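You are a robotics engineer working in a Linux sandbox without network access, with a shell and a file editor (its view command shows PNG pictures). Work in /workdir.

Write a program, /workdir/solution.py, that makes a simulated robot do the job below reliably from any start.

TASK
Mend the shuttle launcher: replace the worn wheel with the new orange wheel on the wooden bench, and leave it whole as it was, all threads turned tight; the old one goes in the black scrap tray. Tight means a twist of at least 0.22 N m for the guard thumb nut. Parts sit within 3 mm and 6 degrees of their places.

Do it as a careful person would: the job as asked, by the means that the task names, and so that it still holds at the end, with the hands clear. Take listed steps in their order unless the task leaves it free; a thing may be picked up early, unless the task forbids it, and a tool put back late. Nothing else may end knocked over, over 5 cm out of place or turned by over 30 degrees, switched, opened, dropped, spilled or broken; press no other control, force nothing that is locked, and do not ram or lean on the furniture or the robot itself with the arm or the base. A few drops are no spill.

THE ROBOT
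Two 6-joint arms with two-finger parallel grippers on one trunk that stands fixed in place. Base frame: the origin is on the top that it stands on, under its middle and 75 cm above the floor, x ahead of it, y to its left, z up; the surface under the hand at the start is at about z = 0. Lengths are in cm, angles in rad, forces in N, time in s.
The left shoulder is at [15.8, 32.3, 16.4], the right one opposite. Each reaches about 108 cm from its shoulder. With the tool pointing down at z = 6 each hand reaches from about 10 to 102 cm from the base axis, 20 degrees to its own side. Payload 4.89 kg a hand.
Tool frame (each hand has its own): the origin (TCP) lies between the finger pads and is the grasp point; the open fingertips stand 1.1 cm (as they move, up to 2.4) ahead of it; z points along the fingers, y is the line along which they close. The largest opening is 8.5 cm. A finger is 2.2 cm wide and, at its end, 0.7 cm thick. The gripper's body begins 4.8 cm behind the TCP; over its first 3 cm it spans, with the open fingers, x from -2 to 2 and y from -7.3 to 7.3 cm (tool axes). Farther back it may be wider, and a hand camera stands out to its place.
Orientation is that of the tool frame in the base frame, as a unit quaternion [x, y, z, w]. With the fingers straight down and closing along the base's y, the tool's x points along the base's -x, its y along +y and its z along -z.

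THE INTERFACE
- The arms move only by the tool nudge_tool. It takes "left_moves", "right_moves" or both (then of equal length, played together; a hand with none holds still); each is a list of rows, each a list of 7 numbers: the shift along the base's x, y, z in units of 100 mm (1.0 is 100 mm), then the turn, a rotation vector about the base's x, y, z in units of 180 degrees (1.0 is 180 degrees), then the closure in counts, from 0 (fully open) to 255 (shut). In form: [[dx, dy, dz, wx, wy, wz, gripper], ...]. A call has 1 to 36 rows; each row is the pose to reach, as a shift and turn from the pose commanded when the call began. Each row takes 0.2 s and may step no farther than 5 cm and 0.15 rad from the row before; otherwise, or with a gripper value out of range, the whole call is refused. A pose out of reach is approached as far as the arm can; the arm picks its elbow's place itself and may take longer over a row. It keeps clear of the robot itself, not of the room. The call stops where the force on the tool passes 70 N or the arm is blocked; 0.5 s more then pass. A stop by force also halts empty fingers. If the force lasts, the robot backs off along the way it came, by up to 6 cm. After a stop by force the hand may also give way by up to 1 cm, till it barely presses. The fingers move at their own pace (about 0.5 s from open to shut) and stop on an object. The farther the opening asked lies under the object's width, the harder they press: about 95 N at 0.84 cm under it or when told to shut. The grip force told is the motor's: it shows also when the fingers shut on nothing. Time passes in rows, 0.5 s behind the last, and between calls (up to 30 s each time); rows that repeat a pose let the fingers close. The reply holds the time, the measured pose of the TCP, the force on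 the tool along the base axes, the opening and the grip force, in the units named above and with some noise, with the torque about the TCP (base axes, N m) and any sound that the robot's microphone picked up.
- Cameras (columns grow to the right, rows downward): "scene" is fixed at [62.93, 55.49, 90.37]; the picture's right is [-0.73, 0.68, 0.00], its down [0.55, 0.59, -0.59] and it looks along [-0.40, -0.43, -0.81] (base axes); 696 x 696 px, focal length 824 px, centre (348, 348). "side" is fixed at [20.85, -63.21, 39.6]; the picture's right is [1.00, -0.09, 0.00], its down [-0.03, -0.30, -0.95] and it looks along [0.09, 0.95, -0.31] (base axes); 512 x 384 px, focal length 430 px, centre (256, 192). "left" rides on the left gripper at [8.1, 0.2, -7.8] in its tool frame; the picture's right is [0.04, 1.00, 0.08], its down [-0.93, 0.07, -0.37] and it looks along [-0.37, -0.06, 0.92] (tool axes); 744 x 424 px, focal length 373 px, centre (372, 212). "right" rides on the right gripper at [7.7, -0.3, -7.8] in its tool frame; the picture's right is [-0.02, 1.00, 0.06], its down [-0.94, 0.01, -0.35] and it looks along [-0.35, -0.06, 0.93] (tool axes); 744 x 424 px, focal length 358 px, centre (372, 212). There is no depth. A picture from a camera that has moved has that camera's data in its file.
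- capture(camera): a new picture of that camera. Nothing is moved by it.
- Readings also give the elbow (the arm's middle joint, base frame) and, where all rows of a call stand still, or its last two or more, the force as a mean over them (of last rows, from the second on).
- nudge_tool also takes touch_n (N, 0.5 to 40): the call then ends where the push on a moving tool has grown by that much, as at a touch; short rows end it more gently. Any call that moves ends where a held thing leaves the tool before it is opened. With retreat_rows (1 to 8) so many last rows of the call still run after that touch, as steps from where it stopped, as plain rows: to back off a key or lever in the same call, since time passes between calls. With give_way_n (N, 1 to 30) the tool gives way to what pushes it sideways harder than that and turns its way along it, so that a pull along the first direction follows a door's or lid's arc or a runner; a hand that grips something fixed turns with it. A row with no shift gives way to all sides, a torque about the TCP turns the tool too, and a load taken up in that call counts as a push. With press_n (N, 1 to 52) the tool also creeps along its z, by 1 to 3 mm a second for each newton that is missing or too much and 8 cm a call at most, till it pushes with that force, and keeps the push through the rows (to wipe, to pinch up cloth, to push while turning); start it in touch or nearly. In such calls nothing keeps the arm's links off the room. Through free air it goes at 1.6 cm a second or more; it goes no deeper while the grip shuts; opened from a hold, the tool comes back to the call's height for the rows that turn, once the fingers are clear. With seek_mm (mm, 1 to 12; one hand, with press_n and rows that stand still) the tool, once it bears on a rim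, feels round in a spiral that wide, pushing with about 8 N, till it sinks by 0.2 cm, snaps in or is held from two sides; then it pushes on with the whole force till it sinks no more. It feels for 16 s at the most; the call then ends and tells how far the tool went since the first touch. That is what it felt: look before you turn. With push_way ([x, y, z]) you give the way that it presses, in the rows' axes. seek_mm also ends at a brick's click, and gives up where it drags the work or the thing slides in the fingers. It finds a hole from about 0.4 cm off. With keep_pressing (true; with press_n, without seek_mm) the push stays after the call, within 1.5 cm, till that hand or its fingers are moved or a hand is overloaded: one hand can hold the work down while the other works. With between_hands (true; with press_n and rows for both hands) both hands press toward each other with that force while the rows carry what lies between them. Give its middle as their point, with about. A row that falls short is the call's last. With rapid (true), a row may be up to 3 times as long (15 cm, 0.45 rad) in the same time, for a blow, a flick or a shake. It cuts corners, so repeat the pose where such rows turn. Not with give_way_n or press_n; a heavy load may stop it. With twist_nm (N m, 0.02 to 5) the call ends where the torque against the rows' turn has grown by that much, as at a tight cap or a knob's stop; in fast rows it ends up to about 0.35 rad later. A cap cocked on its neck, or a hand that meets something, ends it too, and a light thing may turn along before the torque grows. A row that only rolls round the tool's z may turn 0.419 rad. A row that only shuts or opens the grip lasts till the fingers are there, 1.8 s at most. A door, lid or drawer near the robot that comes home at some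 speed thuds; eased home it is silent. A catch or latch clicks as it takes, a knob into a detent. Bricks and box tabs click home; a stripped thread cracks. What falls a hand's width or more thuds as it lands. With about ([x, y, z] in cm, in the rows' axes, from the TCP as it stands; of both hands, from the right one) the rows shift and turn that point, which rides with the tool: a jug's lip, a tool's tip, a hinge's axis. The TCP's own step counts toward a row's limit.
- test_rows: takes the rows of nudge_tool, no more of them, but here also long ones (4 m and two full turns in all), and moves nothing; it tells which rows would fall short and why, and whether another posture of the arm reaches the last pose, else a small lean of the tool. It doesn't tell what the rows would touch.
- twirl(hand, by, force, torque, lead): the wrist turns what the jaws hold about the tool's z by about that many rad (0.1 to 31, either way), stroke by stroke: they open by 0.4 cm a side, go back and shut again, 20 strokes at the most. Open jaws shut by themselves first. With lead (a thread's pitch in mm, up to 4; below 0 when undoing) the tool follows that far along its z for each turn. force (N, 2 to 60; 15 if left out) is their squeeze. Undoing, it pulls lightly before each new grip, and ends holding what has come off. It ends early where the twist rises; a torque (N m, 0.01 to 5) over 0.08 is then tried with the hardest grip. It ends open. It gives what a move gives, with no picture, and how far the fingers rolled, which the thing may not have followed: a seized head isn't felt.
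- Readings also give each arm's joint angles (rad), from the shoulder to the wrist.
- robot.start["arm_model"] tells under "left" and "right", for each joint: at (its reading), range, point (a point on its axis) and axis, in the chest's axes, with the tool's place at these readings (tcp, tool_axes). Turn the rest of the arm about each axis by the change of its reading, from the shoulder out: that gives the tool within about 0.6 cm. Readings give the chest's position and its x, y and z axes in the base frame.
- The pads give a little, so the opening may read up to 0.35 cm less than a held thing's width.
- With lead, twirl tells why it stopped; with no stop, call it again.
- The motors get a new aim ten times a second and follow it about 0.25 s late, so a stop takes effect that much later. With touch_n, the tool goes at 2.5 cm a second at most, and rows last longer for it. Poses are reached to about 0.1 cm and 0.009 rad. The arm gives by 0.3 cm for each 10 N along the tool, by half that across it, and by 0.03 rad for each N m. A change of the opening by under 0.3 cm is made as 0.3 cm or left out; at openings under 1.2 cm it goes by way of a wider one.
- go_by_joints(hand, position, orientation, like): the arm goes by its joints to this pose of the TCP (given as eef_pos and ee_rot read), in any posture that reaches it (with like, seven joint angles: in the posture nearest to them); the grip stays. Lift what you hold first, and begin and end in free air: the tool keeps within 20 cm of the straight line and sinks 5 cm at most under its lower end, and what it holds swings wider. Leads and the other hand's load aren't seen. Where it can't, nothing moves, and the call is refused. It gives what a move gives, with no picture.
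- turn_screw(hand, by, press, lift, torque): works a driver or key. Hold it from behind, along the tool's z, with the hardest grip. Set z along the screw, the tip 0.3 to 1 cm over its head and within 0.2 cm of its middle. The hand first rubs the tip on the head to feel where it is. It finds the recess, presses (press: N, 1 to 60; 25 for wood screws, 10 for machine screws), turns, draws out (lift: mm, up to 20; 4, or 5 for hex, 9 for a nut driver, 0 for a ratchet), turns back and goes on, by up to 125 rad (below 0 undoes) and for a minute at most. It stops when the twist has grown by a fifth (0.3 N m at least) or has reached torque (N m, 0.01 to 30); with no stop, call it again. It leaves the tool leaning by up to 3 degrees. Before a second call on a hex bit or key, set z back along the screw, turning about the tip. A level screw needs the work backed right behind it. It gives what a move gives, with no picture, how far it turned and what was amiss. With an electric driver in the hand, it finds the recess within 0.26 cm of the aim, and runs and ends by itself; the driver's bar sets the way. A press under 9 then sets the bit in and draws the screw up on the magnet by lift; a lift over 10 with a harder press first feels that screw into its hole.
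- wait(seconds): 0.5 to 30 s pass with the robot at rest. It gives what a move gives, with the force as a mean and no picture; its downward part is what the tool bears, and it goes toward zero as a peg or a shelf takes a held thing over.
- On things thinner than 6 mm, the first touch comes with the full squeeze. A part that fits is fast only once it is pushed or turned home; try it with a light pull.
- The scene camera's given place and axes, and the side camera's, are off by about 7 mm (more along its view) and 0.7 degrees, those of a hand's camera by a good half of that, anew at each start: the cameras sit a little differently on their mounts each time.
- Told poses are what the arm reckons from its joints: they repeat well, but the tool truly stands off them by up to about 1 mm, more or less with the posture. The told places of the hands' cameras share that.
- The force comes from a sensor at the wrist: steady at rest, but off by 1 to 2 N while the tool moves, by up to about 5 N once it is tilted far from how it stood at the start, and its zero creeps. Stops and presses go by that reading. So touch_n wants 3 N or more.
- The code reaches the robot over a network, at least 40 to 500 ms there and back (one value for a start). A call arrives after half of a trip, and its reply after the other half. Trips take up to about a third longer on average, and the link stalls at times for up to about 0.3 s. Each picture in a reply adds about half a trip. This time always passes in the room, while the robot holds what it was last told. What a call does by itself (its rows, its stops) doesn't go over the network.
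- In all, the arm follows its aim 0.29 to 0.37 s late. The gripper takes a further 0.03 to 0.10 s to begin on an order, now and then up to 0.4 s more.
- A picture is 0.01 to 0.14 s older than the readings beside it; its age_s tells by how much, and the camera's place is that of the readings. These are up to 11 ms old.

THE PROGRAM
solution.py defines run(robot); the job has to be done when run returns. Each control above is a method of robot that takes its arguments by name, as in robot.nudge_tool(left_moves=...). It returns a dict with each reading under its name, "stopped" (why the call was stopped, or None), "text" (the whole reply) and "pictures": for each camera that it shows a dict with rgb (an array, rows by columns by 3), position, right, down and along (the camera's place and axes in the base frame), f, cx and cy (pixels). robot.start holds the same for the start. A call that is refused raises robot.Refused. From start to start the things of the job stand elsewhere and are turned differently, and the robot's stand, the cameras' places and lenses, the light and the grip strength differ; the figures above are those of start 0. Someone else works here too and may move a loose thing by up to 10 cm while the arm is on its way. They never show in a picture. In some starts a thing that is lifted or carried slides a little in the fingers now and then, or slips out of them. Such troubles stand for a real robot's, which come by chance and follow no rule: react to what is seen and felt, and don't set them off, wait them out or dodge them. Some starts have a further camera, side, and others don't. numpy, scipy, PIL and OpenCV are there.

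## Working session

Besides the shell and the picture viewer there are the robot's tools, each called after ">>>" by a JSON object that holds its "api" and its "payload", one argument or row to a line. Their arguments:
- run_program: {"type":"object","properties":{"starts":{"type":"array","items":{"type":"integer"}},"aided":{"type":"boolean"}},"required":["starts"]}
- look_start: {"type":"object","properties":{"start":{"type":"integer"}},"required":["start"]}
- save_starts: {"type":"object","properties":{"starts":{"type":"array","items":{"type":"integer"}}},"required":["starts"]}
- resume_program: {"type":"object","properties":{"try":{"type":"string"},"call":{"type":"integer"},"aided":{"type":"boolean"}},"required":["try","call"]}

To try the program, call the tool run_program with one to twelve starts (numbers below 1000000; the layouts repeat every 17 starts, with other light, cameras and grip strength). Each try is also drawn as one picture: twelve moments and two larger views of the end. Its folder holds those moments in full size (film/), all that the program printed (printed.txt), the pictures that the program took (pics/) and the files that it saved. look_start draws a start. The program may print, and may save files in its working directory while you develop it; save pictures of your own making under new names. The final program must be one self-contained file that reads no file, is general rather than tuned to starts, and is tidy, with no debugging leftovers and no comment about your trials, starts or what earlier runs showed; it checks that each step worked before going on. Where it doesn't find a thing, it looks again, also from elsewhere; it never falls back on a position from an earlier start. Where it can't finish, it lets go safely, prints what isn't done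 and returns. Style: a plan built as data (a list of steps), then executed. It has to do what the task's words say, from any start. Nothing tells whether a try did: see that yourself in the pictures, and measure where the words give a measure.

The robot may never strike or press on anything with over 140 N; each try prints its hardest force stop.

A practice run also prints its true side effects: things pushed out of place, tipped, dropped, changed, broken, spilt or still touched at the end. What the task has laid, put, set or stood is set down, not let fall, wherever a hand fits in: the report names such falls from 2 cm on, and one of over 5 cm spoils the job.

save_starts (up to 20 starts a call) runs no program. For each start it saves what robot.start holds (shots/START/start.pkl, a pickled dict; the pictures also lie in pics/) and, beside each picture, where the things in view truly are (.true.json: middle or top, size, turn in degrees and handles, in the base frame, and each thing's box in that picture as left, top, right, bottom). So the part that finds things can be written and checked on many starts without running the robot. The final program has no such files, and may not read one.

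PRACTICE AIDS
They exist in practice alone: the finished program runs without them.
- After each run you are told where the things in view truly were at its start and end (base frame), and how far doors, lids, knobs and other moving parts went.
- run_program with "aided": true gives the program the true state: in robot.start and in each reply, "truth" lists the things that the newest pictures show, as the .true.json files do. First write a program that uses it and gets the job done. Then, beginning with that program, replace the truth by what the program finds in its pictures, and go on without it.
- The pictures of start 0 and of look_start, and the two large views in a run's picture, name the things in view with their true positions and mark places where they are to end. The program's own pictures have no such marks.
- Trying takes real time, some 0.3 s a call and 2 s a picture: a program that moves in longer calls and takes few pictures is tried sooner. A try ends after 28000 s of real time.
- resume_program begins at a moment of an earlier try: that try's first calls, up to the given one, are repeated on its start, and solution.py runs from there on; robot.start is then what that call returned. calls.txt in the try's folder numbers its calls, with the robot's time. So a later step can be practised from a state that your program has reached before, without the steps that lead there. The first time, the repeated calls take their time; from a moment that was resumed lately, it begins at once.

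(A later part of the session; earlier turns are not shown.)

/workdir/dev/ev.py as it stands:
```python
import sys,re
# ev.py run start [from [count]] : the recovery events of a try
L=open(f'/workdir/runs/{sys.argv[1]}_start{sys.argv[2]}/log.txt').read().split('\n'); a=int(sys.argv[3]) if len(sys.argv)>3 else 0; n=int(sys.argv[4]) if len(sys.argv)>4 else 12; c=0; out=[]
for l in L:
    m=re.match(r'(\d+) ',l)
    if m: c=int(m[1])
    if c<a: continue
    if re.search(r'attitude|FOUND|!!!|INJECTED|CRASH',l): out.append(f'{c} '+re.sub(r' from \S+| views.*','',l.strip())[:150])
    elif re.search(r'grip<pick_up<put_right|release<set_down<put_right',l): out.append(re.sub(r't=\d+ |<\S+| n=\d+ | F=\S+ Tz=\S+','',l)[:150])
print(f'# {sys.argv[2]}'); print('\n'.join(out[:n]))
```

View /workdir/v/a.jpg

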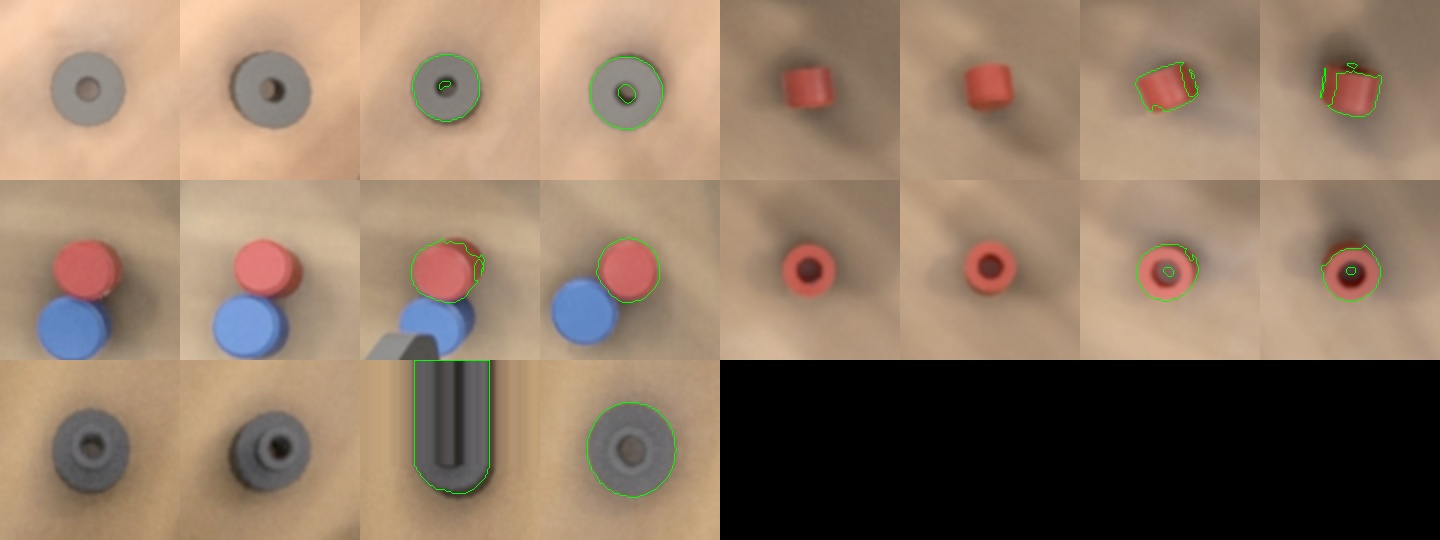

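```bash
cd /workdir && python3 dev/ev.py 025 7 0 12; python3 dev/ev.py 025 12 0 9; python3 dev/ev.py 025 23 0 8; python3 dev/ev.py 025 25 0 12|tail -7; python3 dev/ev.py 025 33 0 18; grep -n "does not lie" -B9 runs/025_start31/log.txt | grep -v travel | cut -c1-170
```

```text
# 7
110 INJECTED DROP left nut
116 !!! unscrew left nut: the left nut met something on its way down
121 !!! unscrew left nut: the left nut met something on its way down
126 !!! unscrew left nut: the left nut met something on its way down
130 !!! unscrew left nut: the left nut slipped out of the fingers
140 attitude black middle 40.90,74.41,0.06 axis 0.40,0.67,0.63 match 0.84
140 FOUND left nut 40.54,73.82,-0.50 lean 51
144 !!! unscrew left nut: the fingers met something above the left nut
154 attitude black middle 40.88,74.44,-0.02 axis 0.43,0.62,0.65 match 0.84
154 FOUND left nut 40.49,73.89,-0.59 lean 50
158 !!! unscrew left nut: the fingers met something above the left nut
168 attitude black middle 40.89,74.42,0.02 axis 0.65,0.42,0.64 match 0.84
# 12
52 INJECTED DROP right nut
53 !!! unscrew right nut: the right nut slipped out of the fingers
63 attitude black middle 24.36,-1.36,12.54 axis -0.55,0.39,0.73 match 0.79
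63 FOUND right nut 24.87,-1.72,11.86 lean 43 [right nut off -0.05,0.02,-0.23 yaw 58.0 tilt 0]
82 attitude black middle 9.76,-10.46,0.79 axis -0.71,-0.23,0.67 match 0.89
82 FOUND right nut 10.42,-10.25,0.17 lean 48 [right nut off -0.07,0.02,-0.19 yaw 81.0 tilt 0]
102 attitude black middle 58.98,-13.90,0.67 axis 0.67,0.17,0.72 match 0.88
102 FOUND right nut 58.36,-14.06,-0.00 lean 44 [right nut off 0.02,0.03,-0.05 yaw -34.0 tilt 0]
104 !!! unscrew right nut: the right hand fell short (stopped in row 13 (right hand): the arm was blocked (hand on something outside); the commanded pose 
# 23
123 INJECTED DROP guard
124 !!! take off guard: the guard slipped out of the fingers
144 attitude yellow middle 42.31,2.11,1.77 axis -0.78,-0.08,0.62 match 0.87
144 FOUND guard 42.64,2.14,1.51 lean 51 [guard off 0.20,-0.02,-0.02 yaw -84.0 tilt 46]
154 !!! take off guard: the guard met something on its way down
159 !!! take off guard: the guard met something on its way down
160 !!! take off guard: no free place for the guard
160 !!! take off guard: no free place for the guard
201 !!! scrap worn wheel: the worn wheel slipped out of the fingers
209 attitude steel middle 20.55,45.41,6.39 axis 0.43,0.04,0.90 match 0.93
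209 FOUND worn wheel 19.67,45.33,4.54 lean 26 [worn wheel off -0.66,-0.10,-1.20 yaw -124.0 tilt 155]
209 !!! scrap worn wheel: no hand reaches the worn wheel
217 attitude steel middle 20.53,45.50,6.40 axis 0.43,0.08,0.90 match 0.97
217 FOUND worn wheel 19.65,45.35,4.56 lean 26 [worn wheel off -0.64,-0.09,-1.21 yaw -124.0 tilt 155]
217 !!! scrap worn wheel: no hand reaches the worn wheel
# 33
141 INJECTED DROP flange
142 !!! take off flange: the flange slipped out of the fingers
150 attitude steel middle 25.85,-1.58,0.22 axis -0.19,-0.01,0.98 match 0.76
150 FOUND flange 25.92,-1.58,-0.17 lean 11 [flange off -0.05,-0.02,-0.32 yaw -179.0 tilt 0]
154 !!! take off flange: the fingers met something above the flange
164 attitude steel middle 25.85,-1.50,0.22 axis 0.08,-0.10,0.99 match 0.74
166 FOUND flange 25.84,-1.60,-0.38 lean 0 [flange off -0.04,0.00,-0.12 yaw -179.0 tilt 0]
204 attitude steel middle 25.83,-1.55,0.16 axis -0.07,-0.05,1.00 match 0.82
206 FOUND flange 25.85,-1.59,-0.38 lean 0 [flange off -0.05,-0.01,-0.12 yaw -179.0 tilt 0]
212 !!! fit flange: the fingers did not close on the flange
222 attitude steel middle 26.39,-1.70,0.28 axis 0.14,-0.09,0.99 match 0.78
224 FOUND flange 26.39,-1.77,-0.38 lean 0 [flange off -0.09,-0.03,-0.12 yaw -179.0 tilt 0]
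230 !!! fit flange: the fingers did not close on the flange
240 attitude steel middle 26.14,-1.51,0.24 axis 0.09,-0.07,0.99 match 0.82
242 FOUND flange 26.13,-1.55,-0.38 lean 0 [flange off -0.03,0.05,-0.12 yaw 179.0 tilt 0]
248 !!! fit flange: the fingers did not close on the flange
258 attitude steel middle 26.40,-1.49,0.21 axis 0.11,-0.05,0.99 match 0.81
260 FOUND flange 26.42,-1.58,-0.38 lean 0 [flange off -0.02,-0.02,-0.12 yaw 179.0 tilt 0]
392-339 capture right capture<look_at<likely_places<<genexpr><find
394-341 capture right capture<look_at<check_place<<genexpr>
395-   NOT SEEN tray 18.64,68.50,-0.44 shift 1.20,9.10 [tray off -0.84,-0.10,-0.11 yaw -89.0 tilt 0]
397-343 capture right capture<look_at<check_place<<genexpr>
398-   fit black 11.39,40.10,-0.44 yaw 90.05 share 0.43 over -0.09
399-   SEEN tray 11.39,40.10,-0.44 shift 0.25,1.40 [tray off 6.41,28.30,-0.11 yaw -89.0 tilt 0]
400:!!! scrap worn wheel: the worn wheel does not lie in the tray
```

```bash
cd /workdir && grep -m1 -B5 "met something on its way" runs/025_start7/log.txt | cut -c1-210; grep -m1 -B3 "fell short" runs/025_start12/log.txt | cut -c1-330; grep -A4 "=== scrap" runs/025_start4/log.txt | tail -2;  grep -h "SEEN tray" runs/019_start4/log.txt; grep -A12 "=== scrap" runs/019_start4/log.txt | grep "travel<set" | cut -c1-100; grep -m1 -B3 "did not close on the flange" runs/025_start33/log.txt | cut -c1-200
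```

```text
112 t=265 L _nu2<rise<unscrew n=2  p=29.76,54.23,16.26 a=177.3,0.0 F=0.8,-0.4,-0.6 Tz=-0.03 w=2.84/43 [left nut off 0.04,-0.03,-1.05 yaw 71.0 tilt 0] 
113 t=267 L _nu2<travel<set_down n=7  p=44.00,69.02,16.28 a=160.3,0.5 F=-0.1,-0.2,-0.3 Tz=0.0 w=2.84/43 [left nut off 0.10,-0.02,-1.07 yaw 54.0 tilt 1] 
114 t=269 L _nu2<set_down<unscrew n=5  p=43.94,68.97,5.65 a=159.9,-0.2 F=0.4,-0.3,0.2 Tz=-0.02 w=2.84/43 [left nut off 0.06,0.03,-1.04 yaw 53.0 tilt 0] 
115 t=272 L _nu2<set_down<unscrew n=10 touch_n=6 p=43.97,69.01,1.11 a=159.9,-0.2 F=0.3,-0.7,0.3 Tz=0.01 w=2.84/42 [left nut off 0.03,-0.01,-1.00 yaw 54.0 tilt 0] 
116 t=273 L _nu2<feel_down<set_down n=10 touch_n=4 p=43.98,69.02,1.11 a=159.9,-0.2 F=0.4,-0.2,0.6 Tz=0.0 w=2.84/43 [left nut off 0.02,-0.02,-1.00 yaw 54.0 tilt 0] stopped in row 3: TOUCH
!!! unscrew left nut: the left nut met something on its way down
   FOUND right nut 58.36,-14.06,-0.00 lean 44 [right nut off 0.02,0.03,-0.05 yaw -34.0 tilt 0]
103 t=255 R _nu2<travel<reach_round n=16  p=58.96,-17.55,17.19 a=-26.8,33.5 F=-1.1,0.9,2.0 Tz=0.02 w=4.72/0  the right wrist leant on something, up to 50 N | hardest press of base, trunk or arm so far: 40 N | stops so far: 2, the hardest at 70 N | stopped in row 13: the arm was blocked (hand on something outside)
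104 t=257 R _nu2<back_off<travel n=3  p=58.96,-19.55,17.17 a=-44.0,33.1 F=-1.1,0.3,1.6 Tz=-0.05 w=4.72/0  the right wrist leant on something, up to 13 N | hardest press of base, trunk or arm so far: 40 N | stops so far: 2, the hardest at 70 N
!!! unscrew right nut: the right hand fell short (stopped in row 13 (right hand): the arm was blocked (hand on something outside); the commanded pose is now the measured one)
169 t=427 R _nu2<travel<look_at n=20  p=41.59,43.84,28.69 a=-89.8,30.1 F=-0.6,-0.1,0.0 Tz=-0.04 w=8.52/0  
170 capture right capture<look_at<likely_places<<genexpr><find
   SEEN tray 31.37,71.61,0.01 shift -0.72,0.23 [tray off 0.03,0.09,-0.06 yaw -84.0 tilt 0]
212 t=578 L travel<set_down<scrap n=8  p=31.40,71.63,17.63 a=-80.0,9.9 F=0.8,0.2,-1.3 Tz=-0.02 w=3.8
210 t=494 R _nu2<feel_down<reach_round n=29 touch_n=4 p=25.84,-1.61,-0.04 a=60.1,-15.3 F=-2.5,-0.2,-0.5 Tz=-0.07 w=5.64/0  stopped in row 26: TOUCH
211 t=495 R _nu2<reach_round<pick_up n=1  p=25.83,-1.62,0.27 a=60.1,-15.4 F=-1.7,-0.9,-1.7 Tz=-0.03 w=5.64/0  
212 t=497 R _nu2<grip<pick_up n=1  p=25.85,-1.62,0.36 a=60.1,-15.3 F=-2.0,-1.3,1.9 Tz=-0.02 w=0.0/38  
!!! fit flange: the fingers did not close on the flange
```

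```bash
cd /workdir && wc -l src/*.py && cat src/a_head.py src/b_arm.py src/d_view.py
```

```text
   47 src/a_head.py
  109 src/b_arm.py
  109 src/d_view.py
  282 src/e_find.py
  211 src/f_hand.py
  633 src/g_job.py
 1391 total
"""Mend the shuttle launcher: swap its worn wheel for the new one and close it up again.

Lengths are in cm, angles in rad, forces in N.  A hand's pose is five numbers: x and y of the
upright line that the fingers pinch, the height of the lowest fingertip corner, the yaw, and
the tilt about the line along which the fingers close.
"""
import itertools
from dataclasses import astuple, dataclass, field

import cv2
import numpy as np
from scipy import ndimage
from scipy.optimize import differential_evolution, least_squares
from scipy.spatial.transform import Rotation

UP = np.array([0.0, 0.0, 1.0])


class Trouble(Exception):
    """A step did not work out; it may be tried again."""


def unit(v):
    return v / np.linalg.norm(v, axis=-1, keepdims=True)


def dot(a, b):
    return (a * b).sum(-1)


def heading(angle):
    return np.stack([np.cos(angle), np.sin(angle), np.zeros_like(angle)], -1)


def wrap(angle):
    return (angle + np.pi) % (2 * np.pi) - np.pi


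def level_distance(a, b):
    return np.linalg.norm((a - b)[..., :2], axis=-1)


def level_grid(centre, half, cell):
    ticks = np.arange(-round(half / cell), round(half / cell) + 1) * cell
    return centre + np.stack([*np.meshgrid(ticks, ticks, indexing="ij"), np.zeros((len(ticks),) * 2)], -1)


# ---------------------------------------------------------------- the arms' geometry

SIDE = {"right": 1.0, "left": -1.0}
SHOULDER = np.array([6, 42, 16.4])      # where the left arm's first two axes cross
UPPER_ARM, FOREARM, WRIST_ASIDE, WRIST_AHEAD, TOOL_LENGTH = 42.5, 39.2, 13.4, 10.0, 24.2
FINGERTIP, FINGER_HALF_WIDTH, FULL_OPENING = 2.35, 1.1, 8.5
JOINT_RANGE = np.array([[-2.9, 2.9], [-1.6, 1.9], [0.3, 2.8], [-1.1, 4.7], [0.35, 2.8], [-2.98, 2.98]])

# Capsules of an arm: base, shoulder, upper arm, elbow, forearm, three wrists, palm, knuckles,
# two fingers, camera.  Each keeps one berth from the robot itself and another from the room.
LINK_RADIUS = np.array([6, 6, 5, 5.5, 3.8, 4.5, 4.5, 4.2, 5.2, 2, 1.2, 1.2, 2.2])
LINK_BERTH = np.array([0, 0, 5.05, 2.5, 3.0, 3.2, 3.2, 2.4, 3.5, 3.0, 2.8, 2.8, 2.6])
ROOM_BERTH = np.array([0, 0, 3.6, 3.5, 3.0, 2.0, 2.0, 1.5, 0.8, 0.8, 0, 0, 0.8])
UPPER_LINK = 2
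BULKY_LINKS = [2, 3, 4, 5, 6, 7, 8, 9, 12]
OWN_PAIRS = np.array([(4, 0), (4, 1)] + [(a, b) for a in range(5, 13) for b in range(5 if a > 7 else 3)]).T


def capsule(start, end, radius):
    return np.concatenate([start, end, [radius]])


NOTHING = np.zeros((0, 7))
TRUNK = np.array([capsule((0, 0, 11), (-19, 0, 79), 2), capsule((0, 0, 0), (0, 0, 6), 5),
                  capsule((-9, 0, 11), (4.5, 0, 11), 3)])


def gaps(a, b):
    """Distance between the surfaces of capsules (start, end, radius)."""
    da, db, r = a[..., 3:6] - a[..., :3], b[..., 3:6] - b[..., :3], a[..., :3] - b[..., :3]
    aa, bb, ab, ar, br = dot(da, da) + 1e-9, dot(db, db) + 1e-9, dot(da, db), dot(da, r), dot(db, r)
    s = np.clip((ab * br - ar * bb) / (aa * bb - ab * ab + 1e-9), 0, 1)
    t = np.clip((ab * s + br) / bb, 0, 1)
    s = np.clip((ab * t - ar) / aa, 0, 1)
    return np.linalg.norm(r + s[..., None] * da - t[..., None] * db, axis=-1) - a[..., 6] - b[..., 6]


def tool_frames(poses):
    """TCP and tool axes (as columns) of poses."""
    poses = np.asarray(poses, float)
    side = -heading(poses[..., 3])
    sin, cos = np.sin(poses[..., 4:]), np.cos(poses[..., 4:])
    x, z = side * cos + UP * sin, side * sin - UP * cos
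    tcp = poses[..., :3] - side * sin + UP * (FINGERTIP * cos + FINGER_HALF_WIDTH * abs(sin))
    return tcp, np.stack([x, np.cross(z, x), z], -1)


def postures(name, poses):
    """For each pose: how far the joints stay inside their range, their angles, and the arm's capsules."""
    s = SIDE[name]
    tcp, axes = tool_frames(poses)
    x, y, z = np.moveaxis(axes, -1, 0)
    shoulder = SHOULDER * [1, -s, 1] + 0 * tcp
    wrist3 = tcp - TOOL_LENGTH * z
    d = wrist3 - shoulder
    span = np.hypot(d[:, 0], d[:, 1])
    pan = np.arctan2(d[:, 1], d[:, 0]) - s * np.arcsin(WRIST_ASIDE / np.maximum(span, WRIST_ASIDE))
    out, aside = heading(pan), s * heading(pan + np.pi / 2)
    pitch = np.arctan2(-dot(z, out), -z[:, 2])
    ahead = np.cos(pitch)[:, None] * out - np.sin(pitch)[:, None] * UP
    wrist2 = wrist3 - WRIST_AHEAD * ahead
    wrist1 = wrist2 - WRIST_ASIDE * aside
    r, h = dot(wrist1 - shoulder, out), (wrist1 - shoulder)[:, 2]
    bend = np.arccos(np.clip((r * r + h * h - UPPER_ARM ** 2 - FOREARM ** 2) / (2 * UPPER_ARM * FOREARM), -1, 1))
    lean = np.arctan2(r, h) - np.arctan2(FOREARM * np.sin(bend), UPPER_ARM + FOREARM * np.cos(bend))
    roll = np.arctan2(-s * dot(x, np.cross(z, ahead)), -dot(x, ahead))
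    joints = np.stack([s * pan, lean, bend, lean + bend - pitch, np.arccos(dot(z, aside)), roll], -1)
    leeway = np.minimum(joints - JOINT_RANGE[:, 0], JOINT_RANGE[:, 1] - joints).min(-1)
    leeway[(span < WRIST_ASIDE + 2) | (abs(roll - s * (pan - poses[:, 3])) > np.pi)] = -1
    upper = np.sin(lean)[:, None] * out + np.cos(lean)[:, None] * UP
    elbow = shoulder + UPPER_ARM * upper
    ends = [(shoulder - 10 * UP, shoulder + 2 * UP), (shoulder + 3.8 * aside, shoulder + 15.8 * aside),
            (shoulder + 13.8 * aside, shoulder + 13.8 * aside + 40 * upper),
            (elbow + 2.7 * aside, elbow + 14.7 * aside), (elbow + 0.7 * aside, wrist1 + 0.7 * aside),
            (wrist1 - 1.3 * aside, wrist2), (wrist2 - ahead, wrist3 + ahead), (wrist3 - 2 * z, wrist3 + 6 * z),
            (wrist3 + 6 * z, tcp - 11.5 * z), (tcp - 6.3 * z - 5.3 * y, tcp - 6.3 * z + 5.3 * y),
            (tcp - 6 * z + 5.3 * y, tcp + 4.6 * y), (tcp - 6 * z - 5.3 * y, tcp - 4.6 * y),
            (tcp - 12 * z + 3 * x, tcp - 9 * z + 8.4 * x)]
    links = np.stack([np.column_stack([a, b, np.full(len(tcp), radius)])
                      for (a, b), radius in zip(ends, LINK_RADIUS)], 1)
    return leeway, joints, links


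def line(start, goal, step=4.0, turn=0.14):
    """Poses along the straight way from start to goal, without the start."""
    d = goal - start
    count = int(max(1, np.ceil(np.linalg.norm(d[:3]) / step), np.ceil(np.linalg.norm(d[3:]) / turn)))
    return start + d * np.arange(1, count + 1)[:, None] / count


def effort(steps):
    """The size of a change of pose, its turns counted as lengths."""
    return np.linalg.norm(steps * np.array([1, 1, 1, 12, 20]), axis=-1)


def changed(poses, z=None, yaw=None):
    poses = np.array(poses, float)
    if z is not None:
        poses[..., 2] = z
    if yaw is not None:
        poses[..., 3] = yaw
    return poses


def poses_at(places, yaws, tilt):
    places, yaws = np.broadcast_arrays(places, np.asarray(yaws)[..., None])
    return np.concatenate([places, yaws[..., :1], np.full_like(yaws[..., :1], tilt)], -1)


# ---------------------------------------------------------------- cameras

WOOD_TINT = np.array([0.24, 0.33])

# Colours by red over green and green over blue (as logarithms) and by brightness against the wood.
COLOURS = {
    "wood": lambda r, g, light: (np.hypot(r - WOOD_TINT[0], 0.8 * (g - WOOD_TINT[1])) < 0.17) & (light > 0.4),
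    "yellow": lambda r, g, light: (g > 0.62) & (r < 0.42),
    "orange": lambda r, g, light: (r > 0.44) & (g > 0.33),
    "red": lambda r, g, light: (r > 0.42) & (g < 0.33),
    "black": lambda r, g, light: (np.hypot(r, g) < 0.2) & (light < 0.9),
    "steel": lambda r, g, light: np.hypot(r, g) < 0.22,
    "paper": lambda r, g, light: (np.hypot(r, g) < 0.2) & (light > 0.7),
}


class View:
    """A picture of a hand camera, and where the hand stood."""

    def __init__(self, picture, tcp, tool_axes, opening):
        self.rgb = np.ascontiguousarray(picture["rgb"], np.uint8)
        self.told_place = np.array(picture["position"], float)
        self.told_turn = Rotation.from_matrix(np.column_stack([picture[k] for k in ("right", "down", "along")]))
        self.focal, self.middle = picture["f"], np.array([picture["cx"], picture["cy"]]) - 0.5
        self.tcp, self.tool_axes, self.opening = tcp, tool_axes, opening
        shades = cv2.GaussianBlur(self.rgb.astype(np.float32), (0, 0), 1.0) + 10
        self.tints, self.light = -np.diff(np.log(shades)), shades.max(-1)
        self.correct(np.zeros(6), np.zeros(2))

    def correct(self, mount, cast):
        """Allow for how the camera truly sits against its told place, and for its colour cast."""
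        self.place = self.told_place + self.told_turn.apply(mount[:3])
        self.axes = (self.told_turn * Rotation.from_rotvec(mount[3:])).as_matrix()
        self.cast = cast

    def shows(self, colour):
        r, g = np.moveaxis(self.tints - self.cast, -1, 0)
        wood = COLOURS["wood"](r, g, 1)
        return COLOURS[colour](r, g, self.light / np.median(self.light[wood] if wood.mean() > 0.03 else self.light))

    def project(self, points):
        local = (points - self.place) @ self.axes
        return self.middle + self.focal * local[..., :2] / np.maximum(local[..., 2:], 0.1)

    def rays(self, pixels):
        return unit(np.column_stack([(pixels - self.middle) / self.focal, np.ones(len(pixels))]) @ self.axes.T)

    def sample(self, image, points):
        return cv2.remap(image.astype(np.float32), self.project(points).astype(np.float32), None, cv2.INTER_LINEAR)

    def unhidden(self):
        """Where the hand's own fingers do not cover the picture."""
        mask = np.ones(self.rgb.shape[:2], np.uint8)
        inner = self.opening / 2
        outline = [(inner - 0.2, 2.6), (inner + 1.2, 2.6), (inner + 2.4, -1.5), (inner - 0.3, -3), (7.5, -5)]
        for side in (-1, 1):
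            corners = np.array([(x, side * y, z) for y, z in outline for x in (-1.5, 1.5)])
            pixels = self.project(self.tcp + corners @ self.tool_axes.T)
            cv2.fillConvexPoly(mask, cv2.convexHull(pixels.astype(np.int32)), 0)
        return mask


def crossings(a, b, pixels_a, pixels_b):
    """Where the rays of two views pass each other, and by how many pixels they miss."""
    ray_a, ray_b, base = a.rays(pixels_a), b.rays(pixels_b), b.place - a.place
    normal = np.cross(ray_a, ray_b)
    depth = dot(np.cross(base, ray_b), normal) / dot(normal, normal)
    return a.place + depth[:, None] * ray_a, a.focal * (unit(normal) @ base) / np.maximum(depth, 5)


def colour_cast(views):
    """How far the commonest warm tint in front of the robot lies off that of wood."""
    bench = level_grid(np.array([28.0, 18.0, 0.0]), 28, 0.5)
    tints = np.vstack([view.sample(view.tints, bench).reshape(-1, 2) for view in views])
    counts, *edges = np.histogram2d(*tints.T, bins=50, range=[(0.08, 0.5), (0.1, 0.7)])
    peak = np.unravel_index(ndimage.gaussian_filter(counts, 2).argmax(), counts.shape)
    return np.array([ticks[k:k + 2].mean() for ticks, k in zip(edges, peak)]) - WOOD_TINT


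def calibrate(views, trusted=()):
    """Correct one camera's views so that they agree with each other and with trusted ones.  Gives mount and cast."""
    cast = colour_cast(views)
    sift = cv2.SIFT_create(contrastThreshold=0.015, enable_precise_upscale=True)
    features = [(view, *sift.detectAndCompute(cv2.cvtColor(view.rgb, cv2.COLOR_RGB2GRAY), view.unhidden()))
                for view in [*views, *trusted]]
    pairs = []
    for (a, keys_a, looks_a), (b, keys_b, looks_b) in itertools.combinations(features, 2):
        if a not in views or min(len(keys_a), len(keys_b)) < 10 or np.linalg.norm(a.place - b.place) < 6:
            continue
        matches = [m for m, n in cv2.BFMatcher().knnMatch(looks_a, looks_b, k=2) if m.distance < 0.8 * n.distance]
        pixels = np.array([keys_a[m.queryIdx].pt + keys_b[m.trainIdx].pt for m in matches]).reshape(-1, 4)
        pixels = np.unique(pixels, axis=0)
        points, miss = crossings(a, b, pixels[:, :2], pixels[:, 2:])
        sound = (abs(miss) < 25) & (points[:, 2] > -6) & (points[:, 2] < 32)
        pairs.append((a, b, pixels[sound, :2], pixels[sound, 2:]))

    def misses(mount):
        for view in views:
            view.correct(mount, cast)
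        return np.concatenate([crossings(*pair)[1] for pair in pairs] + [mount / np.repeat([2.0, 0.03], 3)])

    mount = np.zeros(6)
    for slack in (4.0, 1.0, 0.4):
        mount = least_squares(misses, mount, loss="cauchy", f_scale=slack, x_scale=np.repeat([1, 0.02], 3)).x
    if (abs(misses(mount)) < 0.8).sum() < 60:
        raise Trouble("the pictures do not fit together")
    return mount, cast
```

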